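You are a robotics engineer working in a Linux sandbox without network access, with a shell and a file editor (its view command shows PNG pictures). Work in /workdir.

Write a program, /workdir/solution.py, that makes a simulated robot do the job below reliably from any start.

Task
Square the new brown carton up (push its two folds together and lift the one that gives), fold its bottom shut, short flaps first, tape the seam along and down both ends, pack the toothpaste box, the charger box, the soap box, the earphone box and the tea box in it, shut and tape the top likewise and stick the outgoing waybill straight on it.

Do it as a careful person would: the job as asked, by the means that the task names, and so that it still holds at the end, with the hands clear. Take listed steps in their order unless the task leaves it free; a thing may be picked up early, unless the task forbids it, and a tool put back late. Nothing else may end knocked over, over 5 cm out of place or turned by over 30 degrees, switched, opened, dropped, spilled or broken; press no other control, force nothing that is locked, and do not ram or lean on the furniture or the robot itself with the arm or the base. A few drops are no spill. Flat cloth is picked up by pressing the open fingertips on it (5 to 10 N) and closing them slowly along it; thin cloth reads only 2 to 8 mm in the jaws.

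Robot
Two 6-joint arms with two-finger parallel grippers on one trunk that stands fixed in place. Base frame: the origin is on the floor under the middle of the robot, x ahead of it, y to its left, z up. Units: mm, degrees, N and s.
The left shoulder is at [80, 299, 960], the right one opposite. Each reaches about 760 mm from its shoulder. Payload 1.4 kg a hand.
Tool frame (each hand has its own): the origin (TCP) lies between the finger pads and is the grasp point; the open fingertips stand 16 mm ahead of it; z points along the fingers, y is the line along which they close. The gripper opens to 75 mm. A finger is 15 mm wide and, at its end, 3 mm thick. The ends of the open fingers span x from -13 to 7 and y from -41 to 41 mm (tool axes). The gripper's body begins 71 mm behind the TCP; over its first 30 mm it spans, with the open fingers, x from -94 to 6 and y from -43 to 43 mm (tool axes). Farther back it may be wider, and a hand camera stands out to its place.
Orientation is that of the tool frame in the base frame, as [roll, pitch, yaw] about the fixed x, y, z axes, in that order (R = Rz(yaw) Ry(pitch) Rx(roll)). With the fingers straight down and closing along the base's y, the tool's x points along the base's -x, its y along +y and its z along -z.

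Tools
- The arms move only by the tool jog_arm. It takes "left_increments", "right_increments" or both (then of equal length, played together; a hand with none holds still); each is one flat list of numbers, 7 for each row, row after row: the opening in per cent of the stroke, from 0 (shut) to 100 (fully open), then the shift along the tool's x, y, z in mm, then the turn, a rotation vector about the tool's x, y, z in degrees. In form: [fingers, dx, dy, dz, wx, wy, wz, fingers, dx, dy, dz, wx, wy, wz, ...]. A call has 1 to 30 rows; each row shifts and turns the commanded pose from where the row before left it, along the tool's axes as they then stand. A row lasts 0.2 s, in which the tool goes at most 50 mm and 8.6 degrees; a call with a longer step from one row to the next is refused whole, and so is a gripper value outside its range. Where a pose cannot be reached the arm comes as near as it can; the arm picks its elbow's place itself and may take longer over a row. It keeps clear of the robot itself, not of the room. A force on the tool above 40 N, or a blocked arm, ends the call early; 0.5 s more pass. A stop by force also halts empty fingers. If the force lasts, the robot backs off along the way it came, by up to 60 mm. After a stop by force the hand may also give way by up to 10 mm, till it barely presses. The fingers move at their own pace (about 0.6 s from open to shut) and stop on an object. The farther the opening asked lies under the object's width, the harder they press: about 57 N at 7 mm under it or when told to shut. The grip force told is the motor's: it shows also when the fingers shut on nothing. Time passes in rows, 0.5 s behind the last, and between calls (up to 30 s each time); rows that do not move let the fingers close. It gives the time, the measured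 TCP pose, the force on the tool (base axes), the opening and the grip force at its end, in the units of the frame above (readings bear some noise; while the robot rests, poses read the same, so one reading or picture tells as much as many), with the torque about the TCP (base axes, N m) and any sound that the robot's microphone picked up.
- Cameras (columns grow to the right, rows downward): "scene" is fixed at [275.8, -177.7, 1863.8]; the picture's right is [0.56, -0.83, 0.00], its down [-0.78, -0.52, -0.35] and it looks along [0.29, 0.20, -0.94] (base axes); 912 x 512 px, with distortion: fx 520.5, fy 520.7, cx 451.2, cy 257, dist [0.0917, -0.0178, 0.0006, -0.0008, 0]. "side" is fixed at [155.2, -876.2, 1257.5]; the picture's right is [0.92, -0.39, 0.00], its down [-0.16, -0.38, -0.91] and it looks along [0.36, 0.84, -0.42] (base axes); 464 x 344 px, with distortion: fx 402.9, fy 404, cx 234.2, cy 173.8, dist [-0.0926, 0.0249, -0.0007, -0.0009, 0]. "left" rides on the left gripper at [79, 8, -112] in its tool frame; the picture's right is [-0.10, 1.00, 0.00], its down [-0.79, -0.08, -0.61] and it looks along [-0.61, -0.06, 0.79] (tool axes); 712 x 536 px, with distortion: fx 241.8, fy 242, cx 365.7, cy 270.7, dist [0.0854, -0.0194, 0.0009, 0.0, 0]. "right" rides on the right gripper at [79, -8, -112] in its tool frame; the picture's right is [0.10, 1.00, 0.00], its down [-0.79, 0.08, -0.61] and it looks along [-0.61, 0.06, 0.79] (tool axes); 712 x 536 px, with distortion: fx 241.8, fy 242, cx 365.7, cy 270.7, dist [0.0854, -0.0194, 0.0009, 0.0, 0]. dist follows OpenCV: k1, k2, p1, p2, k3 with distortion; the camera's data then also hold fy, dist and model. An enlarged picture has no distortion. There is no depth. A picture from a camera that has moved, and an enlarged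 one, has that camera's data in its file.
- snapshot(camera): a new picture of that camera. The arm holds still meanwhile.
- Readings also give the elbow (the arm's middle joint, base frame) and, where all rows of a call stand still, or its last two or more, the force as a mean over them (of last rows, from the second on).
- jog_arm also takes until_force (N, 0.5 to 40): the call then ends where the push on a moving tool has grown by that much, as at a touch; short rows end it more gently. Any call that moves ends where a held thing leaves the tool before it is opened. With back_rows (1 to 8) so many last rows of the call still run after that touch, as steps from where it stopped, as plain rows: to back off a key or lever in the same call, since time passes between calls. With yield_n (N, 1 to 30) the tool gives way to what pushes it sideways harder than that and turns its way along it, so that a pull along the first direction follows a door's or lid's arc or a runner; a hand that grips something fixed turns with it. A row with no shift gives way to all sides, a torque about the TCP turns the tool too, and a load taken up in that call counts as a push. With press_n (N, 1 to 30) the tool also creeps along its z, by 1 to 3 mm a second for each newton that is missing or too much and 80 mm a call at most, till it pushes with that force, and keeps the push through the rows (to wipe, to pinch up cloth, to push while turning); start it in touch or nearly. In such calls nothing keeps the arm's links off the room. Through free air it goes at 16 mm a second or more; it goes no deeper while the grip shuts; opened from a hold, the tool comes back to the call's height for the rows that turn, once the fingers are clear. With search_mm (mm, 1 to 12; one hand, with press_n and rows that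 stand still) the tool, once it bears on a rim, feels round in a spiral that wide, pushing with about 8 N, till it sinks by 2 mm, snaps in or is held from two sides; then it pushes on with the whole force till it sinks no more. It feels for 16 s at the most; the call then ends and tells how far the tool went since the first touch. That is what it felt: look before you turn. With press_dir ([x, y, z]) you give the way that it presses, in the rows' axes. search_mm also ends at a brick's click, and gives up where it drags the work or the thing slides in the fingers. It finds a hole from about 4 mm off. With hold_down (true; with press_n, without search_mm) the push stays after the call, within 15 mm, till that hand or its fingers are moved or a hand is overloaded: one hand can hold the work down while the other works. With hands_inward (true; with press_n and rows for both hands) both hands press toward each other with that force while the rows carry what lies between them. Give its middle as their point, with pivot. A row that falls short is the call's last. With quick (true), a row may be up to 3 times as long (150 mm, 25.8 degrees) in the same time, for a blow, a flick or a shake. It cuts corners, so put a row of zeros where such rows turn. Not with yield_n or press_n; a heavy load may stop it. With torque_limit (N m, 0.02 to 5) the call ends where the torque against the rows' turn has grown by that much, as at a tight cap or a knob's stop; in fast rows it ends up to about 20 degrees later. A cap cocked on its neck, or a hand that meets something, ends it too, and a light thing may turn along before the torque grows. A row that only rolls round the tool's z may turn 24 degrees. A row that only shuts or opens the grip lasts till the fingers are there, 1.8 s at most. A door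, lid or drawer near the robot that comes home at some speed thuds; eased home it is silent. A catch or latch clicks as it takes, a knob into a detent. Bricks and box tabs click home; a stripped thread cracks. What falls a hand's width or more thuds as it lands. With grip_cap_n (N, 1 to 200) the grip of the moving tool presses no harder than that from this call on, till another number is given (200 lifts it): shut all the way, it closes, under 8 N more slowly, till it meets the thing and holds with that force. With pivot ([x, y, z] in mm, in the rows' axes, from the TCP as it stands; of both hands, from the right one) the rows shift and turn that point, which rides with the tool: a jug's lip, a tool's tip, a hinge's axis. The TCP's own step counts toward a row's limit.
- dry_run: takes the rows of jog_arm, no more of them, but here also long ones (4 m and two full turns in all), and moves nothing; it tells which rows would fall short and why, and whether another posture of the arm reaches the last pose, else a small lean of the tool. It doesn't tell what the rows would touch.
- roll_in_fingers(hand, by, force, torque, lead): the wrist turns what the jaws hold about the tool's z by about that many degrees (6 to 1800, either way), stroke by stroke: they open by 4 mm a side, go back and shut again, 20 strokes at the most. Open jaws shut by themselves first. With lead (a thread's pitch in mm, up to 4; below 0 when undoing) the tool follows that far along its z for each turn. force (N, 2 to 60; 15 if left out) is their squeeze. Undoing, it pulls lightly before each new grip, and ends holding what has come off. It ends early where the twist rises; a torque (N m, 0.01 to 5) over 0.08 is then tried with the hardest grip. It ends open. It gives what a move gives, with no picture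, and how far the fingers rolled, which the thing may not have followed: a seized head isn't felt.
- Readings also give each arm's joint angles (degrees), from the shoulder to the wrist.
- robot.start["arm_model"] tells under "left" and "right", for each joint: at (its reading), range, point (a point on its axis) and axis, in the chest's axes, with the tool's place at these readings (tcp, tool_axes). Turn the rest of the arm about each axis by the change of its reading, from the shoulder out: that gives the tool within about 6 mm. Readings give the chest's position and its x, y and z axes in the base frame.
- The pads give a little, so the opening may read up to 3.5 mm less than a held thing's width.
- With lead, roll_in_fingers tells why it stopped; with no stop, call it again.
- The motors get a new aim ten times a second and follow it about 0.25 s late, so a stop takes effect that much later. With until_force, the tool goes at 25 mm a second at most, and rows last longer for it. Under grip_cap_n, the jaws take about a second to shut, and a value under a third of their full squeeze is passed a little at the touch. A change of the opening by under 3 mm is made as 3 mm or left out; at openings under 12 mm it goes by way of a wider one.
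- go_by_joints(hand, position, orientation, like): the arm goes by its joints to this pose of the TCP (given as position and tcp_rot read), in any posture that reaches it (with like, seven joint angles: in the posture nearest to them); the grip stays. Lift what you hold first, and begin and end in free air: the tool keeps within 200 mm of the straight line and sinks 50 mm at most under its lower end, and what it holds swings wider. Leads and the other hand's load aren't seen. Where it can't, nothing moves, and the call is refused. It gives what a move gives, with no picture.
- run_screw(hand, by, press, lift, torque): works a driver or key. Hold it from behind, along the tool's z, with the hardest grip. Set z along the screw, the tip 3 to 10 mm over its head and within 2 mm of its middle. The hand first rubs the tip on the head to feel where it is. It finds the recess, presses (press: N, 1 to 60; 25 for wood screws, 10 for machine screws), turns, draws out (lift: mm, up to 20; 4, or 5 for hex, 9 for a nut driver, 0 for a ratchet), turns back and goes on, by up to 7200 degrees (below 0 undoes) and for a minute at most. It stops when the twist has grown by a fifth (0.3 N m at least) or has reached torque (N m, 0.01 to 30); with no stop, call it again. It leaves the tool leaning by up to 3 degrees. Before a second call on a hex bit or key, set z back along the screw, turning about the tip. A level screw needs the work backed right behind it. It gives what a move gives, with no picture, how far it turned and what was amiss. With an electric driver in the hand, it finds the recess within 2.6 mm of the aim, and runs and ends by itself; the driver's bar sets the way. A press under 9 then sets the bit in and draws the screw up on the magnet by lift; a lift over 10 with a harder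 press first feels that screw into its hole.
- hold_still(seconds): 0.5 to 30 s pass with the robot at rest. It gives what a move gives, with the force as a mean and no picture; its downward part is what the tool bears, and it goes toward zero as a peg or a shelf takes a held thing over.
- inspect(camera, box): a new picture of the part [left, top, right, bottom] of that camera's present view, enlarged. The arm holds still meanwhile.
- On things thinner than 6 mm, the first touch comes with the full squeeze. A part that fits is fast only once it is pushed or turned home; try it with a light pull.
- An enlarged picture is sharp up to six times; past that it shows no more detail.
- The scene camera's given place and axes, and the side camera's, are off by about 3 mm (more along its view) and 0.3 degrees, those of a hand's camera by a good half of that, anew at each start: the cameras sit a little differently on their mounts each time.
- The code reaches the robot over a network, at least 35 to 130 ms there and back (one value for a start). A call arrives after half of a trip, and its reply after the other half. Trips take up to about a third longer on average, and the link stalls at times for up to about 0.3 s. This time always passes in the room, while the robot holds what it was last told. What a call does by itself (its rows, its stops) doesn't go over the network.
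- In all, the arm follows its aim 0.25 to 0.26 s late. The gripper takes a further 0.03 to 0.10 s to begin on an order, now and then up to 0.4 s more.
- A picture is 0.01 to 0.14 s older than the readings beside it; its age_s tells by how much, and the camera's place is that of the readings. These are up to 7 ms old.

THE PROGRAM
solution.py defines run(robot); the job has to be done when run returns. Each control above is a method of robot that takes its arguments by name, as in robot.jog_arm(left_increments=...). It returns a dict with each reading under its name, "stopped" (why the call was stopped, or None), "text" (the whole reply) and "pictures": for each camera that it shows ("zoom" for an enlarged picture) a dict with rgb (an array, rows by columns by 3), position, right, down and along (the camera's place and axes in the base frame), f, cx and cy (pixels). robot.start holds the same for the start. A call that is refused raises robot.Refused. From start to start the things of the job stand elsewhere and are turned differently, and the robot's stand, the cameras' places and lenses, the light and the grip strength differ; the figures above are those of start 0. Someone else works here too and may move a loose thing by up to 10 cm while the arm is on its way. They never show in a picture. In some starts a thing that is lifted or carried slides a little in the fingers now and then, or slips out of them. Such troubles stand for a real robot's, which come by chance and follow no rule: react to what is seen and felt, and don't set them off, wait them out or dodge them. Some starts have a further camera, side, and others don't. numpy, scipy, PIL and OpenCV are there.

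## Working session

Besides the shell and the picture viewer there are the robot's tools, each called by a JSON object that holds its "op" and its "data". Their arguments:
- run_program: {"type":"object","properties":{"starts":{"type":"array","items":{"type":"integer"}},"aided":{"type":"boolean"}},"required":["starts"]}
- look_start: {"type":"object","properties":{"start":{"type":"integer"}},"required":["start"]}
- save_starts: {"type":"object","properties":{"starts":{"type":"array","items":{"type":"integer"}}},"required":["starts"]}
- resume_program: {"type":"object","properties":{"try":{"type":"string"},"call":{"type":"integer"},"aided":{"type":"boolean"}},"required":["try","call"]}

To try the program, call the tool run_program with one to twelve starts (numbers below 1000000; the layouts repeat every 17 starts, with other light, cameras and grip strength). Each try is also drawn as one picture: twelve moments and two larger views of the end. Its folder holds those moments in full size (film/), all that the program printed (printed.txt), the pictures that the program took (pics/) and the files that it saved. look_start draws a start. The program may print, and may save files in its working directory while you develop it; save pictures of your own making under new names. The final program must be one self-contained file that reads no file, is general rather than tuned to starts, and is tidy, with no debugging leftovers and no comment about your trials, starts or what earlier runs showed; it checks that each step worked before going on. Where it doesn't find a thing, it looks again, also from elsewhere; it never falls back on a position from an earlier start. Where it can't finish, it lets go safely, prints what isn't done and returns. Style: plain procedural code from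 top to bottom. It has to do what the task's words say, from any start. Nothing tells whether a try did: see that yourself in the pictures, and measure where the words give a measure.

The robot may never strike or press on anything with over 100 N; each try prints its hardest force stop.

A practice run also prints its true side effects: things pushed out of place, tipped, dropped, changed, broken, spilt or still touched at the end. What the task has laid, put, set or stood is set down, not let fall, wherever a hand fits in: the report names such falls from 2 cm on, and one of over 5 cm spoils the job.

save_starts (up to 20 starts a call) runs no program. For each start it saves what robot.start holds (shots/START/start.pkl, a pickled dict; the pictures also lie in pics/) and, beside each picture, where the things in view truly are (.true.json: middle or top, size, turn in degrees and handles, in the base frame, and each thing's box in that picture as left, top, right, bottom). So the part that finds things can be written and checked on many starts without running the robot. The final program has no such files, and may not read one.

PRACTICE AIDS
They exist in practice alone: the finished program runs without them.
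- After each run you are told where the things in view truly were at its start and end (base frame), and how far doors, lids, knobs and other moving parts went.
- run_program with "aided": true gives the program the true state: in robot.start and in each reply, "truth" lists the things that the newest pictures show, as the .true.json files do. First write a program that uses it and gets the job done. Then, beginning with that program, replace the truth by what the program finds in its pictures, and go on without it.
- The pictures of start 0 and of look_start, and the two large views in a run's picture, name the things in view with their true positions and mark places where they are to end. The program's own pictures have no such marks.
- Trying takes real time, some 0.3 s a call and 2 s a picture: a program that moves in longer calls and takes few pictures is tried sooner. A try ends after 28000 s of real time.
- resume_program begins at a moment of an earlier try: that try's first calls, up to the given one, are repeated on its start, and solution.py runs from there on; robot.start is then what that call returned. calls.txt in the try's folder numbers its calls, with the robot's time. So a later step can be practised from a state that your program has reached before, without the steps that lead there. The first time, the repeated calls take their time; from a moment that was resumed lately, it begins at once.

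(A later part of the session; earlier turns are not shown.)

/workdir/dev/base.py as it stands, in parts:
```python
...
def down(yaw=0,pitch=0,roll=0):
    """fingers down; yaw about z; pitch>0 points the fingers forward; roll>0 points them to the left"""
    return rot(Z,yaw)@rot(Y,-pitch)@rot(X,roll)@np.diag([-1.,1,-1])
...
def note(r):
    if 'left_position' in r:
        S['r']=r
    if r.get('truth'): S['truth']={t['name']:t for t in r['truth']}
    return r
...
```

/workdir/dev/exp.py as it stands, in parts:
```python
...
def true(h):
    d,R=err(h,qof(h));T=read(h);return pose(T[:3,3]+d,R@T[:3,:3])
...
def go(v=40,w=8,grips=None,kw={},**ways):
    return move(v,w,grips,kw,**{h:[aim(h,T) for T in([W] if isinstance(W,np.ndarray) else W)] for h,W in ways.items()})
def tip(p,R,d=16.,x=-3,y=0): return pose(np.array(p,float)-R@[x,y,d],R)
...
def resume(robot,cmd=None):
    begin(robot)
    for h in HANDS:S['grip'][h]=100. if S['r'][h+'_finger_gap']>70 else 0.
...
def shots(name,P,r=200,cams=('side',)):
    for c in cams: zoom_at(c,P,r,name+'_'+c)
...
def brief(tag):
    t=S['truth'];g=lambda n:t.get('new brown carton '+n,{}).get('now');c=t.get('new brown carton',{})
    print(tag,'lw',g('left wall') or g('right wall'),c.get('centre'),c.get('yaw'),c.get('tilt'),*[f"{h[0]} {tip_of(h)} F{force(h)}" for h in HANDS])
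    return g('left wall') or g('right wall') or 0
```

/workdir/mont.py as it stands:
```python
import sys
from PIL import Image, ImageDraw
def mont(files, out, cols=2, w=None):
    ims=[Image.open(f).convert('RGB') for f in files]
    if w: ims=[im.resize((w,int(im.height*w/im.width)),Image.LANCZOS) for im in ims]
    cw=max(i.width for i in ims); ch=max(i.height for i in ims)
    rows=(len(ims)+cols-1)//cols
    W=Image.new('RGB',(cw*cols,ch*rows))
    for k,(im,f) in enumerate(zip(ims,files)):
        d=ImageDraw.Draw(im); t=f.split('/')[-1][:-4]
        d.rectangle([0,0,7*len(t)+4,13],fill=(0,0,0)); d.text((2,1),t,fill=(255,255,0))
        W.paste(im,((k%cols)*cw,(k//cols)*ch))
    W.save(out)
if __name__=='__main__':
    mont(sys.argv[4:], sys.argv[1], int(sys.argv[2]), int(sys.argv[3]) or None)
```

{"op": "run_program", "data": {"starts": [16], "aided": true}}

```text
start 16: the program ran to its end; ended at 30 s after 22 calls; force stops 0; side effects: send carton left is still touched; send carton right is still touched; picture: runs/011_start16/film.png
truly, at the start (base frame, mm): new brown carton middle [500.0, 110.0, 752.0], turned -90.0 degrees; toothpaste box middle [378.0, 442.0, 767.0], turned -103.0 degrees; new brown carton inside top [455.0, 110.0, 828.0], turned -90.0 degrees; charger box middle [420.0, 312.0, 767.0], turned 28.0 degrees; soap box middle [568.0, 400.0, 765.0], turned 120.0 degrees; earphone box middle [683.0, 219.0, 764.0], turned 124.0 degrees; tea box middle [666.0, 398.0, 770.0], turned -55.0 degrees; outgoing waybill middle [490.0, -405.0, 825.0], turned -90.0 degrees; new brown carton back bottom flap middle [411.0, -40.0, 761.0], turned to 0.0 degrees (shut 90.0, open 0.0); new brown carton left bottom flap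 middle [415.0, 145.0, 758.0], turned to 0.0 degrees (shut 90.0, open 0.0); new brown carton right bottom flap middle [415.0, -75.0, 754.0], turned to -0.0 degrees (shut 90.0, open 0.0); new brown carton front bottom flap middle [411.0, 110.0, 752.0], turned to 0.0 degrees (shut 90.0, open 0.0); new brown carton left wall middle [500.0, 145.0, 758.0], turned to 2.0 degrees (shut 90.0, open 0.0); new brown carton back wall middle [500.0, -40.0, 761.0], turned to 178.0 degrees (shut 90.0, open 0.0); new brown carton right wall middle [500.0, -75.0, 754.0], turned to 2.0 degrees (shut 90.0, open 0.0); door lever middle [189.0, 572.0, 1021.0], turned to -0.0 degrees (shut 0.0, open 40.0)
truly, at the end (base frame, mm): new brown carton middle [502.0, 108.0, 752.0], turned -92.0 degrees; toothpaste box middle [378.0, 442.0, 767.0], turned -103.0 degrees; new brown carton inside top [457.0, 109.0, 829.0], turned -92.0 degrees; charger box middle [420.0, 312.0, 767.0], turned 28.0 degrees; soap box middle [568.0, 400.0, 765.0], turned 120.0 degrees; earphone box middle [683.0, 219.0, 764.0], turned 124.0 degrees; tea box middle [666.0, 398.0, 770.0], turned -55.0 degrees; outgoing waybill middle [490.0, -405.0, 825.0], turned -90.0 degrees; new brown carton right wall middle [498.0, -47.0, 814.0], turned to 54.4 degrees (shut 90.0, open 0.0); new brown carton left wall middle [504.0, 176.0, 816.0], turned to 54.4 degrees (shut 90.0, open 0.0); new brown carton right bottom flap middle [413.0, -45.0, 813.0], turned to -0.0 degrees (shut 90.0, open 0.0); new brown carton left bottom flap middle [419.0, 178.0, 816.0], turned to 0.0 degrees (shut 90.0, open 0.0); new brown carton back wall middle [500.0, 20.0, 878.0], turned to 125.6 degrees (shut 90.0, open 0.0); new brown carton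 right top flap middle [583.0, -50.0, 813.0], turned to -0.0 degrees (shut 90.0, open 0.0); new brown carton left top flap middle [589.0, 173.0, 816.0], turned to 0.0 degrees (shut 90.0, open 0.0); new brown carton back bottom flap middle [411.0, 23.0, 878.0], turned to 0.0 degrees (shut 90.0, open 0.0)
truly, parts that move: new brown carton back bottom flap turns from 90 (shut) to 0 (open) degrees: 0 at the start, 0 to 0 on the way, 0 at the end; new brown carton left bottom flap turns from 90 (shut) to 0 (open) degrees: 0 at the start, 0 to 0 on the way, 0 at the end; new brown carton right bottom flap turns from 90 (shut) to 0 (open) degrees: -0 at the start, -0 to -0 on the way, -0 at the end; new brown carton front bottom flap turns from 90 (shut) to 0 (open) degrees: 0 at the start, 0 to 0.1 on the way, 0.1 at the end; new brown carton left wall turns from 90 (shut) to 0 (open) degrees: 2 at the start, 2 to 99.8 on the way, 54.4 at the end; new brown carton back wall turns from 90 (shut) to 0 (open) degrees: 178 at the start, 80.2 to 178 on the way, 125.6 at the end; new brown carton right wall turns from 90 (shut) to 0 (open) degrees: 2 at the start, 2 to 99.8 on the way, 54.4 at the end; door lever turns from 0 (shut) to 40 (open) degrees: -0 at the start, -0 to -0 on the way, -0 at the end
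th0 F3 lw 2.0 [500.0, 112.0, 752.0] -90.0 0 l [492.9 220.  753.1] F[-0.3  3.6  0.7] r [ 491.5 -148.2  752.8] F[-2.7 -4.  -0.4]
th0 F8 lw 2.0 [503.0, 112.0, 752.0] -91.0 0 l [491.5 218.2 751.9] F[-2.2  7.4  1.3] r [ 491.4 -146.2  752.8] F[-5.1 -9.6  0.3]
th0 F22 lw 2.1 [504.0, 112.0, 752.0] -91.0 0 l [490.9 213.9 753.2] F[-4.  19.7  2.5] r [ 490.7 -140.2  754.1] F[ -4.9 -22.2   1. ]
th3 F22 lw 3.0 [504.0, 112.0, 752.0] -91.0 0 l [491.2 214.  753.3] F[ 0.3 20.7  1.3] r [ 489.9 -140.5  756.9] F[ -0.4 -19.9  -1.6]
th6 F22 lw 7.2 [503.0, 111.0, 752.0] -91.0 0 l [491.2 214.  753.3] F[ 0.6 20.5  0.3] r [ 488.5 -139.6  767.6] F[ -0.6 -19.9  -0.3]
th10 F22 lw 12.5 [503.0, 111.0, 752.0] -91.0 0 l [491.2 214.  753.3] F[-0.3 20.4  1.7] r [ 487.5 -137.4  781.8] F[  2.5 -19.7  -0.5]
th15 F18 lw 17.5 [503.0, 111.0, 752.0] -91.0 0 l [491.5 215.5 752.4] F[-4.6 15.   1.2] r [ 489.2 -135.8  793.2] F[ -2.8 -17.1  -0.3]
th25 F12 lw 24.1 [504.0, 111.0, 752.0] -91.0 0 l [492.2 216.8 752.2] F[ 1.4 12.   1.2] r [ 490.4 -132.5  809.2] F[ -2.  -12.8  -0.4]
th40 F8 lw 37.7 [504.0, 111.0, 752.0] -91.0 0 l [492.4 218.1 751.7] F[-2.4  7.3  1.7] r [ 490.8 -116.9  840.2] F[-0.1 -8.4  0.6]
th60 F6 lw 66.7 [505.0, 110.0, 753.0] -90.0 1 l [492.6 218.6 751.7] F[1.1 5.6 1.9] r [495.8 -62.2 886.6] F[-10.4  -9.    1.2]
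th75 F5 lw 84.8 [506.0, 109.0, 753.0] -90.0 1 l [492.4 219.1 751.5] F[0.  4.4 0.7] r [495.8 -19.1 899. ] F[-5.5 -5.8  0.2]
th90 F5 lw 99.8 [504.0, 109.0, 754.0] -91.0 1 l [492.4 218.8 751.5] F[0.3 4.5 0.7] r [492.2  18.6 898.5] F[-5.1 -7.2 -0.9]
back80 lw 89.8 [501.0, 107.0, 753.0] -92.0 1 l [492.  218.6 751.2] F[-1.1  1.6  1.6] r [486.5 -14.1 879.1] F[9.6 5.7 2.4]
back70 lw 74.7 [501.0, 107.0, 753.0] -92.0 0 l [492.2 219.6 751.1] F[ 0.2 -0.8  1.6] r [485.3 -53.9 871.6] F[10.5  5.7  1.7]
back50 lw 54.6 [502.0, 108.0, 752.0] -92.0 0 l [492.1 219.5 751.1] F[-0.6  0.2  1.1] r [485.8 -99.6 847.6] F[6.6 3.2 1.3]
wait lw 54.4 [502.0, 108.0, 752.0] -92.0 0 l [492.1 219.5 751.1] F[0.  0.1 1.4] r [485.8 -99.9 847.5] F[3.9 2.1 0.1]
```

```bash
cd /workdir; ls; cat dev/base.py; cat dev/exp.py; cat solution.py
```

```text
an1.py
an2.py
an3.py
an4.py
an5.py
an6.py
an7.py
dev
mont.py
pics
runs
shots
solution.py
start0
view
import numpy as np, pickle, time, os
from scipy.spatial.transform import Rotation as Rot
from PIL import Image
np.set_printoptions(precision=1,suppress=True,linewidth=170)
HANDS=('left','right')
SIDE={'left':1.0,'right':-1.0}
LOW=np.array([-148.,-88,2,-88,2,-118]); HIGH=np.array([173.,118,175,88,178,118])
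REF=np.array([0.,0,90,0,90,0])
def rot(axis,deg):
    a=np.asarray(axis,float); a=a/np.linalg.norm(a); t=np.radians(deg)
    K=np.array([[0,-a[2],a[1]],[a[2],0,-a[0]],[-a[1],a[0],0]])
    return np.eye(3)+np.sin(t)*K+(1-np.cos(t))*K@K
X,Y,Z=np.eye(3)
def pose(p,R=np.eye(3)):
    T=np.eye(4);T[:3,:3]=R;T[:3,3]=p;return T
def inv(T):
    return pose(-T[:3,:3].T@T[:3,3],T[:3,:3].T)
def rv(R): return np.degrees(Rot.from_matrix(R).as_rotvec())
def vr(w): return Rot.from_rotvec(np.radians(w)).as_matrix()
def joints_model(h):
    s=SIDE[h];y=300*s
    P=np.array([[60,y,960],[80,y,960],[80,y,1224],[325,y,1284],[399,y,1284],[434.3,y,1284.]])
    A=np.array([[0,0,-s],[0,1,0],[0,1,0],[0,1,0],[0,0,s],[-s,0,0.]])
    return P,A,pose([565.3,y,1240],np.array([[0,0,1],[0,1,0],[-1,0,0.]]))
def fk(h,q,full=False):
    P,A,T0=joints_model(h);M=np.eye(4);ps=[];ax=[];Ms=[]
    for j in range(6):
        ps.append(M[:3,:3]@P[j]+M[:3,3]);ax.append(M[:3,:3]@A[j])
        R=rot(A[j],q[j]-REF[j]);M=M@pose(P[j]-R@P[j],R);Ms.append(M)
    T=M@T0
    return (T,np.array(ps),np.array(ax),Ms) if full else T
def jac(h,q):
    T,ps,ax,_=fk(h,q,True)
    return T,np.r_[np.cross(ax,T[:3,3]-ps).T*np.pi/180,ax.T]
def ik(h,T,q0=None,it=60):
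    q=np.array(q0 if q0 is not None else [0,10,90,60,90,0],float);W=np.array([1,1,1,3,3,3.])
    for i in range(it):
        F,J=jac(h,q);e=np.r_[T[:3,3]-F[:3,3],rv(T[:3,:3]@F[:3,:3].T)]*W
        if np.linalg.norm(e)<0.02:break
        J=J*W[:,None];d=np.linalg.solve(J.T@J+0.05*np.eye(6),J.T@e)
        d*=min(1,20/np.abs(d).max());q=np.clip(q+d,LOW,HIGH)
    return q,np.linalg.norm(e)
def margin(q): return np.minimum(q-LOW,HIGH-q).min()
def down(yaw=0,pitch=0,roll=0):
    """fingers down; yaw about z; pitch>0 points the fingers forward; roll>0 points them to the left"""
    return rot(Z,yaw)@rot(Y,-pitch)@rot(X,roll)@np.diag([-1.,1,-1])
S={}
def note(r):
    if 'left_position' in r:
        S['r']=r
    if r.get('truth'): S['truth']={t['name']:t for t in r['truth']}
    return r
def read(h):
    r=S['r'];return pose(r[h+'_position'],Rot.from_euler('xyz',r[h+'_tcp_rot'],degrees=True).as_matrix())
def qof(h): return np.array(S['r'][h+'_joint angles'])[[0,1,3,4,5,6]]
def force(h): return np.array(S['r'].get(h+'_mean force',S['r'][h+'_contact_force']))
def begin(robot):
    S['robot']=robot;S['n']=0;S['t0']=time.time()
    note(robot.start)
    if 'left_position' not in robot.start: note(robot.hold_still(seconds=0.5))
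    S['cmd']={h:read(h) for h in HANDS};S['grip']={h:100. for h in HANDS}
def blend(A,B,t):
    return pose(A[:3,3]+(B[:3,3]-A[:3,3])*t,A[:3,:3]@vr(rv(A[:3,:3].T@B[:3,:3])*t))
def steps(A,B,v,w):
    return max(np.linalg.norm(B[:3,3]-A[:3,3])/v,np.linalg.norm(rv(A[:3,:3].T@B[:3,:3]))/w)
def play(tracks,grips=None,**kw):
    """tracks: hand -> list of poses, one a row"""
    n=len(next(iter(tracks.values())));r=None
    for a in range(0,n,30):
        args={}
        for h,tr in tracks.items():
            rows=[];C=S['cmd'][h]
            for k,T in enumerate(tr[a:a+30]):
                D=inv(C)@T;C=T
                if grips and h in grips: S['grip'][h]=float(grips[h][a+k] if np.ndim(grips[h]) else grips[h])
                rows+=[S['grip'][h],*map(float,D[:3,3]),*map(float,rv(D[:3,:3]))]
            args[h+'_increments']=rows;S['cmd'][h]=C
        r=note(S['robot'].jog_arm(**args,**kw))
        if r['stopped']:
            print('STOPPED',r['stopped'])
            for h in tracks:S['cmd'][h]=read(h)
            break
    return r
def move(v=40,w=8,grips=None,kw={},**ways):
    ways={h:([T] if isinstance(T,np.ndarray) else list(T)) for h,T in ways.items()}
    m=max(map(len,ways.values()));tr={h:[] for h in ways};C={h:S['cmd'][h] for h in ways}
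    for k in range(m):
        G={h:W[min(k,len(W)-1)] for h,W in ways.items()}
        n=max(1,int(np.ceil(max(steps(C[h],G[h],v,w) for h in ways)-1e-6)))
        for h in ways: tr[h]+=[blend(C[h],G[h],(i+1)/n) for i in range(n)]
        C=G
    return play(tr,grips,**kw)
def grip(h,pct,n=1,**kw): return play({h:[S['cmd'][h]]*n},{h:pct},**kw)
def by_joints(h,T,like=None):
    kw={} if like is None else {'like':[float(x) for x in np.insert(like,2,0)]}
    r=note(S['robot'].go_by_joints(hand=h,position=[float(x) for x in T[:3,3]],orientation=[float(x) for x in Rot.from_matrix(T[:3,:3]).as_euler('xyz',degrees=True)],**kw))
    S['cmd'][h]=T;return r
def snap(cam,name=None):
    p=note(S['robot'].snapshot(camera=cam))['pictures'][cam]
    if name: Image.fromarray(p['rgb']).save(name+'.png')
    return p
def zoom(cam,box,name=None):
    p=note(S['robot'].inspect(camera=cam,box=[int(b) for b in box]))['pictures']['zoom']
    if name: Image.fromarray(p['rgb']).save(name+'.png')
    return p
def proj(c,P):
    q=(np.atleast_2d(P)-c['position'])@np.array([c['right'],c['down'],c['along']]).T
    x,y=q[:,0]/q[:,2],q[:,1]/q[:,2]
    k1,k2,p1,p2,k3=c.get('dist',np.zeros(5)); r2=x*x+y*y; s=1+k1*r2+k2*r2*r2
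    return np.c_[c['f']*(x*s+2*p1*x*y+p2*(r2+2*x*x))+c['cx'], c.get('fy',c['f'])*(y*s+p1*(r2+2*y*y)+2*p2*x*y)+c['cy']]
def zoom_at(cam,P,r,name=None):
    c=S['robot'].start['pictures'].get(cam) or S.setdefault('cam_'+cam,None)
    if c is None: c=S['cam_'+cam]=snap(cam)
    u=proj(c,P)[0];k=r*c['f']/np.linalg.norm(np.array(P)-c['position']);H,W=c['rgb'].shape[:2]
    return zoom(cam,[max(0,u[0]-k),max(0,u[1]-k),min(W,u[0]+k),min(H,u[1]+k)],name)
from vis import *
OFF={'left':np.array([0.02,0.13,0.12,-0.37,-0.12,-0.43]),'right':np.array([0.43,0.36,-0.42,0.25,0.94,-1.0])}
WR={'left':np.array([-2.,0.09,-0.53]),'right':np.array([0.32,0.8,0.])}
def err(h,q):
    T,J=jac(h,q);d=J@OFF[h];return d[:3],vr(d[3:]+J[3:,3:]@WR[h])
def true(h):
    d,R=err(h,qof(h));T=read(h);return pose(T[:3,3]+d,R@T[:3,:3])
def aim(h,T):
    q,e=ik(h,T,qof(h))
    if e>1: print('IK short',h,T[:3,3],round(e,1),q)
    d,R=err(h,q);return pose(T[:3,3]-d,R.T@T[:3,:3])
def go(v=40,w=8,grips=None,kw={},**ways):
    return move(v,w,grips,kw,**{h:[aim(h,T) for T in([W] if isinstance(W,np.ndarray) else W)] for h,W in ways.items()})
def tip(p,R,d=16.,x=-3,y=0): return pose(np.array(p,float)-R@[x,y,d],R)
def tip_of(h): return xf(true(h),[-3,0,16])
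def resume(robot,cmd=None):
    begin(robot)
    for h in HANDS:S['grip'][h]=100. if S['r'][h+'_finger_gap']>70 else 0.
def state(tag=''):
    t=S.get('truth',{});n='new brown carton';o=[]
    for k,v in t.items():
        if k.startswith(n) and 'now' in v:o.append(''.join(w[0] if w not in('back','bottom') else w[:2] for w in k[len(n):].split())+'=%g'%v['now'])
    c=t.get(n,{});i=t.get(n+' inside',{})
    print(tag,'t%.0f'%S['r']['clock'],' '.join(sorted(o)),'C',c.get('centre'),c.get('yaw'),c.get('tilt'),'|',*[f"{h[0]} {tip_of(h)} F{force(h)}" for h in HANDS])
def shots(name,P,r=200,cams=('side',)):
    for c in cams: zoom_at(c,P,r,name+'_'+c)
KP=np.array([80,80,80,10,10,10.])
def push(h,T,F,at=(-3,0,16),M=(0,0,0)):
    """command that holds the true pose T while the tool point `at` exerts force F on the room"""
    A=aim(h,T);q,e=ik(h,A,qof(h));_,J=jac(h,q);F=np.array(F,float)
    tau=J[:3].T@F*180/np.pi/1000+J[3:].T@(np.cross(A[:3,:3]@np.array(at)/1000,F)+M)
    return fk(h,q+np.degrees(tau/KP))
def brief(tag):
    t=S['truth'];g=lambda n:t.get('new brown carton '+n,{}).get('now');c=t.get('new brown carton',{})
    print(tag,'lw',g('left wall') or g('right wall'),c.get('centre'),c.get('yaw'),c.get('tilt'),*[f"{h[0]} {tip_of(h)} F{force(h)}" for h in HANDS])
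    return g('left wall') or g('right wall') or 0
import sys; sys.path.insert(0,'/workdir/dev')
from exp import *
def run(robot):
    begin(robot)
    x=490
    RL,RR=down(0,15,-35),down(0,15,0)
    yl=220;yr=yl-370
    go(left=tip([x,yl+15,790],RL),right=tip([x,yr-10,790],RR),grips={'left':0,'right':0})
    go(v=10,left=tip([x,yl+12,745],RL),right=tip([x,yr-10,745],RR))
    def at(th,F,lift=0):
        t=np.radians(th)
        return dict(left=push('left',tip([x,yl,746],RL),[0,-F,0]),right=push('right',tip([x,yl-220-150*np.cos(t),749+138*np.sin(t)+lift],RR),[0,F,0]))
    for th,F,lift in((0,3,0),(0,8,0),(0,22,0),(3,22,8),(6,22,12),(10,22,12),(15,18,10),(25,12,8),(40,8,5),(60,6,0),(75,5,0),(90,5,0)):
        r=move(v=10,w=3,**at(th,F,lift));lw=brief('th%d F%d'%(th,F))
        if r['stopped']:return
    shots('a',[500,35,800],230,('side','scene'))
    for th,F in((80,2),(70,0),(50,0)):
        r=move(v=10,w=3,**at(th,F));brief('back%d'%th)
    note(robot.hold_still(seconds=5));brief('wait')
    shots('b',[500,35,800],230,('side','scene'))
```

```bash
cd /workdir; cat dev/vis.py; ls runs runs/011_start16; cat runs/011_start16/printed.txt | tail -40
```

```text
from base import *
import cv2
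from scipy.optimize import least_squares
from scipy.ndimage import map_coordinates
TABLE=750.
LEN,WID,BOARD,FLAP=220.,150.,3.5,75.
HALF={'long':50.5,'short':47.}
CUBE=np.array([[i,j,k] for i in(0,1) for j in(0,1) for k in(0,1)],float)
CUBE_EDGES=[(a,b) for a in range(8) for b in range(a+1,8) if bin(a^b).count('1')==1]
def xf(T,P): return np.asarray(P)@T[:3,:3].T+T[:3,3]
def slab(lo,hi): return np.array(lo)+CUBE*(np.array(hi)-np.array(lo))
def carton_panels(theta=90.,flaps=np.zeros(8)):
    """carton frame: x towards the top, y towards the left wall, z from the front wall to the back wall; origin in the middle of the front wall's inner face.
    flaps: bottom front,back,left,right, top front,back,left,right"""
    d=np.array([0,-np.cos(np.radians(theta)),np.sin(np.radians(theta))])*WID
    a,b=np.array([0,LEN/2,0]),np.array([0,-LEN/2,0]);walls=[(a,b,'long'),(b+d,a+d,'long'),(a+d,a,'short'),(b,b+d,'short')];out=[];fl=[[],[]]
    for k,(p,q,kind) in enumerate(walls):
        L=np.linalg.norm(q-p);e=(q-p)/L;n=np.cross(X,e);H=HALF[kind]
        out.append(p+slab([-H,0,0],[H,L,BOARD])@np.array([X,e,n]))
        for end,s in enumerate((-1,1)):
            t=np.radians(flaps[4*end+k]);u=s*X*np.cos(t)-n*np.sin(t);m=n*np.cos(t)+s*X*np.sin(t)
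            fl[end].append(p+s*H*X+slab([0,2.5,0],[FLAP+0.5,L-2.5,BOARD])@np.array([u,e,m]))
    return np.array(out+fl[0]+fl[1])
def cam_pose(c): return pose(c['position'],np.array([c['right'],c['down'],c['along']]).T)
def with_pose(c,T):
    d=dict(c);d['position']=T[:3,3];d['right'],d['down'],d['along']=T[:3,:3].T;return d
def depth(c,P): return (P-c['position'])@c['along']
def in_view(c,P,m=2):
    q=(P-c['position'])@np.array([c['right'],c['down'],c['along']]).T;H,W=c['rgb'].shape[:2]
    u=proj(c,P)
    return (q[:,2]>20)&(np.hypot(q[:,0],q[:,1])<1.75*q[:,2])&(u[:,0]>m)&(u[:,1]>m)&(u[:,0]<W-1-m)&(u[:,1]<H-1-m)
def outline(c,pieces,step=6.):
    """points (piece, corner a, corner b, t) on the outline of the union of boxes, with their outward normals in the picture"""
    ids=[]
    for k,B in enumerate(pieces):
        for a,b in CUBE_EDGES:
            n=int(np.linalg.norm(B[b]-B[a])/step)
            ids+=[(k,a,b,(i+0.5)/n) for i in range(n)]
    ids=np.array(ids);k,a,b=ids[:,:3].astype(int).T;t=ids[:,3:]
    P=pieces[k,a]*(1-t)+pieces[k,b]*t;E=pieces[k,b]-pieces[k,a];E/=np.linalg.norm(E,axis=1)[:,None]
    ray=P-c['position'];N=np.cross(ray,E);N/=np.linalg.norm(N,axis=1)[:,None]+1e-9
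    hit=lambda Q:hits(c['position'],Q-c['position'],pieces).any(0)
    p,m=hit(P+0.3*N),hit(P-0.3*N);N[p]*=-1
    ok=(p!=m)&in_view(c,P);ok[ok]=~hits(c['position'],(P+3*N-c['position'])[ok],pieces).any(0)
    P,N,E=P[ok],N[ok],E[ok];u=proj(c,P);e=proj(c,P+E)-u;n=np.c_[e[:,1],-e[:,0]];n/=np.linalg.norm(n,axis=1)[:,None]+1e-9
    n*=np.sign(((proj(c,P+N)-u)*n).sum(1))[:,None]
    return (k[ok],a[ok],b[ok],t[ok]),u,n
def hits(o,rays,pieces):
    A=np.linalg.inv(np.stack([pieces[:,4]-pieces[:,0],pieces[:,2]-pieces[:,0],pieces[:,1]-pieces[:,0]],1))
    oo=np.einsum('ki,kij->kj',o-pieces[:,0],A)[:,None];d=rays@A;d[np.abs(d)<1e-12]=1e-12
    t0,t1=-oo/d,(1-oo)/d
    return np.minimum(t0,t1).max(2)<np.maximum(t0,t1).min(2)
def points_of(pieces,ids):
    k,a,b,t=ids;return pieces[k,a]*(1-t)+pieces[k,b]*t
def profiles(im,u,n,r):
    s=np.arange(-r,r+0.25,0.5);g=(u[:,None]+n[:,None]*s[None,:,None]).astype('f4')
    return s,cv2.remap(im,g[...,0],g[...,1],cv2.INTER_LINEAR,borderMode=cv2.BORDER_REPLICATE)
def redness(rgb): return (rgb[...,0]-rgb[...,1])/(rgb[...,0]+rgb[...,1]+12)
def smooth(c):
    if 'soft' not in c: c['soft']=cv2.GaussianBlur(c['rgb'].astype('f4'),(0,0),0.8)
    return c['soft']
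def card_edges(c,u,n,r):
    """along each normal, where brown card gives way to green table"""
    s,p=profiles(smooth(c),u,n,r+3);red=redness(p);f=p[...,0]-p[...,1];k=6
    step=red[:,:-2*k]-red[:,2*k:];good=(red[:,:-2*k]>0.06)&(red[:,2*k:]<-0.025)
    g=(red[:,k-2:-k-2]-red[:,k+2:len(s)-k+2])*good
    s=s[k:-k];i=np.argmax(g*(1-0.4*np.abs(s)/r),1);j=np.arange(len(u));ok=(g[j,i]>0.02)&(i>0)&(i<len(s)-1)
    i=np.clip(i,1,len(s)-2);a,b,d=g[j,i-1],g[j,i],g[j,i+1]
    return s[i]+np.clip(0.25*(a-d)/np.minimum(a-2*b+d,-1e-6),-0.25,0.25),ok
def draw(c,name,pts=(),pieces=None,scale=1):
    im=cv2.resize(c['rgb'],None,fx=scale,fy=scale,interpolation=cv2.INTER_CUBIC)
    if pieces is not None:
        for B in pieces:
            for a,b in CUBE_EDGES:
                P=np.linspace(B[a],B[b],8)
                if in_view(c,P,-300).all():cv2.polylines(im,[(((proj(c,P)+0.5)*scale-0.5)*16).astype('i4')],False,(0,255,255),1,cv2.LINE_AA,4)
    for P,col in pts:
        for p in P: cv2.circle(im,tuple((((p+0.5)*scale-0.5)*16).astype(int)),20,col,-1,cv2.LINE_AA,4)
    Image.fromarray(im).save(name)
runs:
002_start0
003_start16
004_start16
005_start16
006_start16
007_start16
008_start16
009_start16
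010_start16
011_start16

runs/011_start16:
a_scene.png
a_side.png
b_scene.png
b_side.png
calls.txt
film
film.png
pics
printed.txt
solution.py
th0 F3 lw 2.0 [500.0, 112.0, 752.0] -90.0 0 l [492.9 220.  753.1] F[-0.3  3.6  0.7] r [ 491.5 -148.2  752.8] F[-2.7 -4.  -0.4]
th0 F8 lw 2.0 [503.0, 112.0, 752.0] -91.0 0 l [491.5 218.2 751.9] F[-2.2  7.4  1.3] r [ 491.4 -146.2  752.8] F[-5.1 -9.6  0.3]
th0 F22 lw 2.1 [504.0, 112.0, 752.0] -91.0 0 l [490.9 213.9 753.2] F[-4.  19.7  2.5] r [ 490.7 -140.2  754.1] F[ -4.9 -22.2   1. ]
th3 F22 lw 3.0 [504.0, 112.0, 752.0] -91.0 0 l [491.2 214.  753.3] F[ 0.3 20.7  1.3] r [ 489.9 -140.5  756.9] F[ -0.4 -19.9  -1.6]
th6 F22 lw 7.2 [503.0, 111.0, 752.0] -91.0 0 l [491.2 214.  753.3] F[ 0.6 20.5  0.3] r [ 488.5 -139.6  767.6] F[ -0.6 -19.9  -0.3]
th10 F22 lw 12.5 [503.0, 111.0, 752.0] -91.0 0 l [491.2 214.  753.3] F[-0.3 20.4  1.7] r [ 487.5 -137.4  781.8] F[  2.5 -19.7  -0.5]
th15 F18 lw 17.5 [503.0, 111.0, 752.0] -91.0 0 l [491.5 215.5 752.4] F[-4.6 15.   1.2] r [ 489.2 -135.8  793.2] F[ -2.8 -17.1  -0.3]
th25 F12 lw 24.1 [504.0, 111.0, 752.0] -91.0 0 l [492.2 216.8 752.2] F[ 1.4 12.   1.2] r [ 490.4 -132.5  809.2] F[ -2.  -12.8  -0.4]
th40 F8 lw 37.7 [504.0, 111.0, 752.0] -91.0 0 l [492.4 218.1 751.7] F[-2.4  7.3  1.7] r [ 490.8 -116.9  840.2] F[-0.1 -8.4  0.6]
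th60 F6 lw 66.7 [505.0, 110.0, 753.0] -90.0 1 l [492.6 218.6 751.7] F[1.1 5.6 1.9] r [495.8 -62.2 886.6] F[-10.4  -9.    1.2]
th75 F5 lw 84.8 [506.0, 109.0, 753.0] -90.0 1 l [492.4 219.1 751.5] F[0.  4.4 0.7] r [495.8 -19.1 899. ] F[-5.5 -5.8  0.2]
th90 F5 lw 99.8 [504.0, 109.0, 754.0] -91.0 1 l [492.4 218.8 751.5] F[0.3 4.5 0.7] r [492.2  18.6 898.5] F[-5.1 -7.2 -0.9]
back80 lw 89.8 [501.0, 107.0, 753.0] -92.0 1 l [492.  218.6 751.2] F[-1.1  1.6  1.6] r [486.5 -14.1 879.1] F[9.6 5.7 2.4]
back70 lw 74.7 [501.0, 107.0, 753.0] -92.0 0 l [492.2 219.6 751.1] F[ 0.2 -0.8  1.6] r [485.3 -53.9 871.6] F[10.5  5.7  1.7]
back50 lw 54.6 [502.0, 108.0, 752.0] -92.0 0 l [492.1 219.5 751.1] F[-0.6  0.2  1.1] r [485.8 -99.6 847.6] F[6.6 3.2 1.3]
wait lw 54.4 [502.0, 108.0, 752.0] -92.0 0 l [492.1 219.5 751.1] F[0.  0.1 1.4] r [485.8 -99.9 847.5] F[3.9 2.1 0.1]
```

```bash
cd /workdir; python mont.py view/m.png 2 700 runs/011_start16/a_side.png runs/011_start16/a_scene.png runs/011_start16/b_side.png runs/011_start16/b_scene.png; ls shots/16 shots/16/pics; python -c "
import json
d=json.load(open([f for f in __import__('glob').glob('shots/16/pics/*scene.true.json')+__import__('glob').glob('shots/16/*scene.true.json')][0]))
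for t in (d if isinstance(d,list) else d.get('things',d)): print(t)
"
```

```text
shots/16:
pics
start.pkl

shots/16/pics:
000_left.json
000_left.png
000_left.true.json
000_right.json
000_right.png
000_right.true.json
000_scene.json
000_scene.png
000_scene.true.json
000_side.json
000_side.png
000_side.true.json
{'name': 'new brown carton', 'centre': [500.0, 110.0, 752.0], 'size': [220.0, 101.0, 4.0], 'yaw': -90.0, 'tilt': 0, 'foot_top_z': [750.0, 753.0]}
{'name': 'toothpaste box', 'centre': [378.0, 442.0, 767.0], 'size': [145.0, 40.0, 34.0], 'yaw': -103.0, 'tilt': 0, 'foot_top_z': [750.0, 784.0], 'box': [296, 401, 380, 457]}
{'name': 'new brown carton inside', 'top': [455.0, 110.0, 828.0], 'size': [208.0, 138.0], 'yaw': -90.0}
{'name': 'charger box', 'centre': [420.0, 312.0, 767.0], 'size': [75.0, 52.0, 34.0], 'yaw': 28.0, 'tilt': 0, 'foot_top_z': [750.0, 784.0], 'box': [358, 346, 392, 379]}
{'name': 'soap box', 'centre': [568.0, 400.0, 765.0], 'size': [80.0, 52.0, 30.0], 'yaw': 120.0, 'tilt': 0, 'foot_top_z': [750.0, 780.0], 'box': [279, 309, 325, 358]}
{'name': 'earphone box', 'centre': [683.0, 219.0, 764.0], 'size': [72.0, 50.0, 28.0], 'yaw': 124.0, 'tilt': 0, 'foot_top_z': [750.0, 778.0], 'box': [328, 216, 364, 258]}
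{'name': 'tea box', 'centre': [666.0, 398.0, 770.0], 'size': [68.0, 50.0, 40.0], 'yaw': -55.0, 'tilt': 0, 'foot_top_z': [750.0, 790.0], 'box': [255, 273, 297, 315]}
{'name': 'outgoing waybill', 'centre': [490.0, -405.0, 825.0], 'size': [60.0, 94.0, 0.0], 'yaw': -90.0, 'tilt': 0, 'foot_top_z': [824.0, 826.0], 'box': [615, 99, 669, 149]}
{'name': 'new brown carton back bottom flap', 'centre': [411.0, -40.0, 761.0], 'handles': [[381.0, -76.0, 761.0]], 'moves': 'turns', 'axis': [0.0, -1.0, 0.0], 'pivot': [449.0, -40.0, 761.0], 'now': 0.0, 'shut_open': [90.0, 0.0], 'box': [472, 221, 570, 310]}
{'name': 'new brown carton left bottom flap', 'centre': [415.0, 145.0, 758.0], 'handles': [[385.0, 121.0, 759.0]], 'moves': 'turns', 'axis': [0.0, -1.0, 0.03], 'pivot': [453.0, 145.0, 758.0], 'now': 0.0, 'shut_open': [90.0, 0.0], 'box': [421, 281, 491, 339]}
{'name': 'new brown carton right bottom flap', 'centre': [415.0, -75.0, 754.0], 'handles': [[385.0, -51.0, 754.0]], 'moves': 'turns', 'axis': [0.0, 1.0, -0.03], 'pivot': [453.0, -75.0, 754.0], 'now': -0.0, 'shut_open': [90.0, 0.0]}
{'name': 'new brown carton front bottom flap', 'centre': [411.0, 110.0, 752.0], 'handles': [[381.0, 146.0, 752.0]], 'moves': 'turns', 'axis': [0.0, 1.0, 0.0], 'pivot': [449.0, 110.0, 752.0], 'now': 0.0, 'shut_open': [90.0, 0.0], 'box': [454, 281, 516, 341]}
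{'name': 'new brown carton left wall', 'centre': [500.0, 145.0, 758.0], 'moves': 'turns', 'axis': [-1.0, 0.0, 0.0], 'pivot': [500.0, 70.0, 759.0], 'now': 2.0, 'shut_open': [90.0, 0.0], 'box': [384, 245, 469, 317]}
{'name': 'new brown carton back wall', 'centre': [500.0, -40.0, 761.0], 'moves': 'turns', 'axis': [-1.0, 0.0, 0.0], 'pivot': [500.0, -150.0, 759.0], 'now': 178.0, 'shut_open': [90.0, 0.0], 'box': [441, 184, 553, 282]}
{'name': 'new brown carton right wall', 'centre': [500.0, -75.0, 754.0], 'moves': 'turns', 'axis': [-1.0, 0.0, 0.0], 'pivot': [500.0, 0.0, 753.0], 'now': 2.0, 'shut_open': [90.0, 0.0]}
{'name': 'door lever', 'centre': [189.0, 572.0, 1021.0], 'handles': [[158.0, 494.0, 1022.0]], 'moves': 'turns', 'axis': [0.0, -1.0, 0.0], 'pivot': [228.0, 552.0, 1020.0], 'now': -0.0, 'shut_open': [0.0, 40.0]}
```

View /workdir/view/m.png

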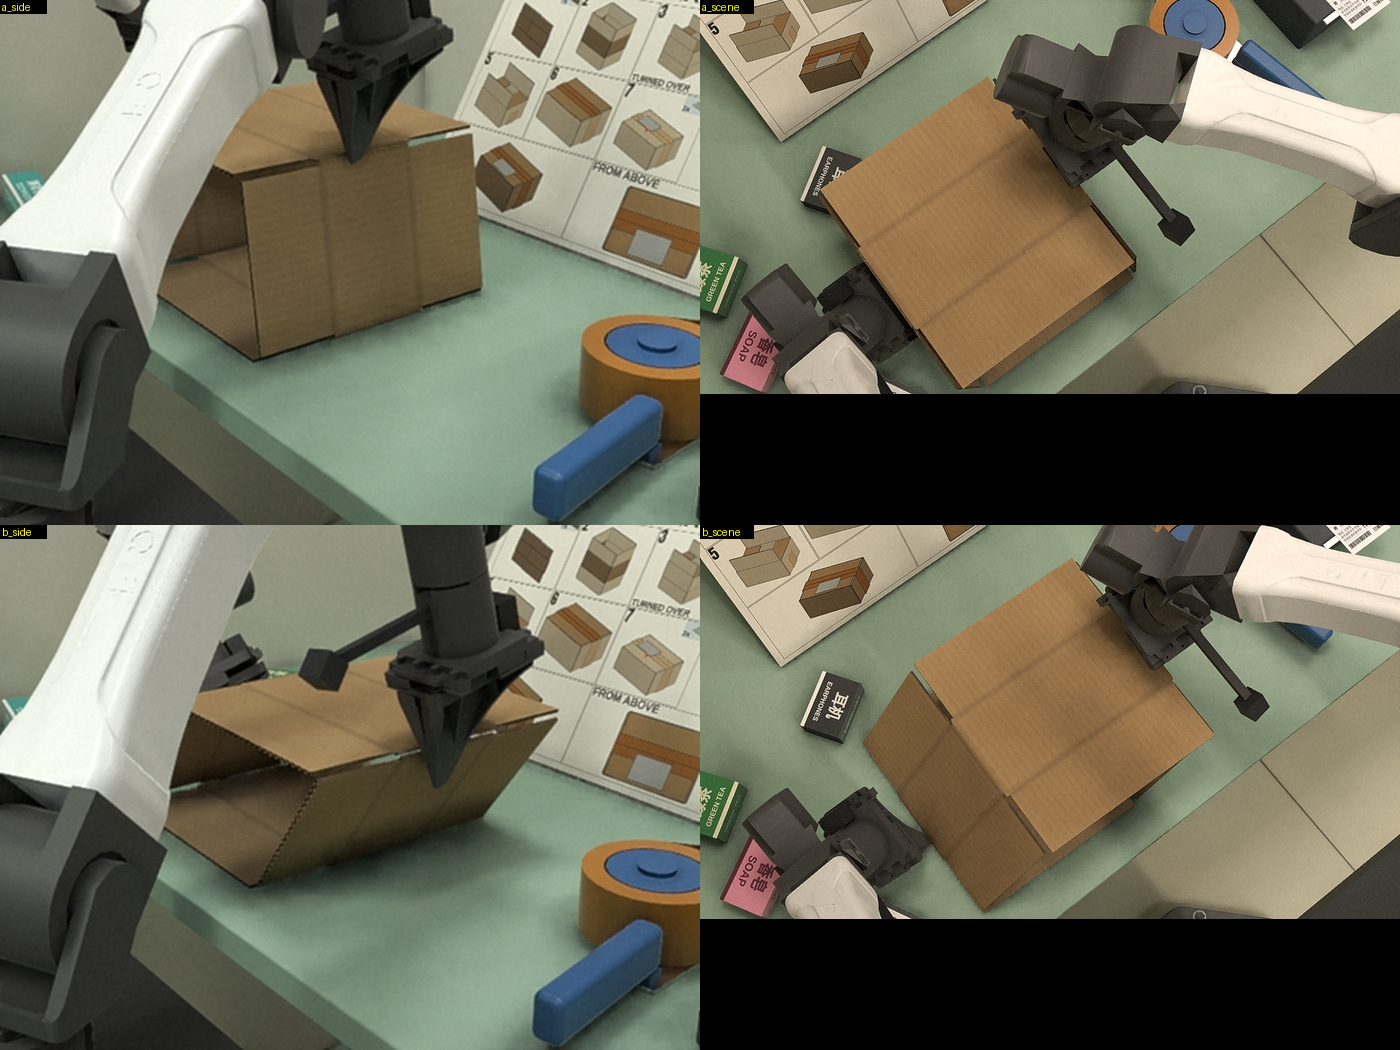

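View /workdir/start0/pics/000_scene.png

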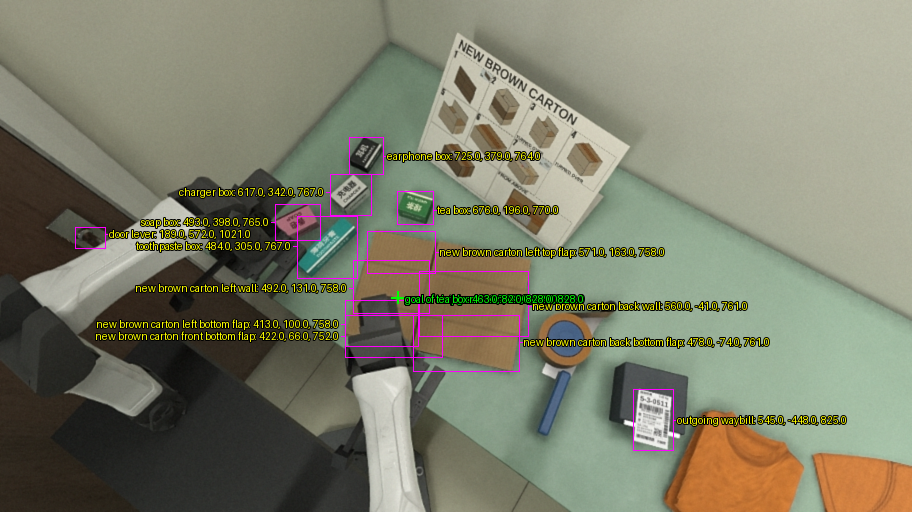

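```bash
cd /workdir; cut -c1-150 runs/011_start16/calls.txt; ls runs/002_start0; python mont.py view/m.png 1 0 $(ls runs/002_start0/*card*.png | head -1) 2>/dev/null
```

```text
1 2.3 s jog_arm
2 3.9 s jog_arm
3 5.1 s jog_arm
4 6.4 s jog_arm
5 8.8 s jog_arm
6 9.8 s jog_arm
7 10.8 s jog_arm
8 11.5 s jog_arm
9 12.5 s jog_arm
10 13.7 s jog_arm
11 14.9 s jog_arm
12 16.2 s jog_arm
13 17.6 s jog_arm
14 19.0 s jog_arm
15 19.0 s inspect
16 19.2 s inspect
17 21.1 s jog_arm
18 22.4 s jog_arm
19 24.2 s jog_arm
20 29.7 s hold_still
21 29.8 s inspect
22 29.9 s inspect
calls.txt
card.png
card1.png
card2.png
card3.png
card_side.png
carton_side.png
feeder.png
feeder_side.png
film
film.png
gun.png
gun_side.png
pics
printed.txt
solution.py
```

```bash
cd /workdir; python mont.py view/m.png 2 800 runs/002_start0/card1.png runs/002_start0/card2.png runs/002_start0/card3.png runs/002_start0/gun.png runs/002_start0/gun_side.png runs/002_start0/feeder_side.png
cat > solution.py <<'E'
import sys; sys.path.insert(0,'/workdir/dev')
from exp import *
def run(robot):
    resume(robot)
    x=490
    RL,RR=down(0,15,-35),down(0,15,0)
    yl=220
    go(right=[tip([x,-120,840],RR),tip([x,-190,830],RR)],v=10);brief('free')
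    note(robot.hold_still(seconds=5));brief('wait')
    shots('c',[500,35,800],230,('side',))
E
```

```text
(no output)
```

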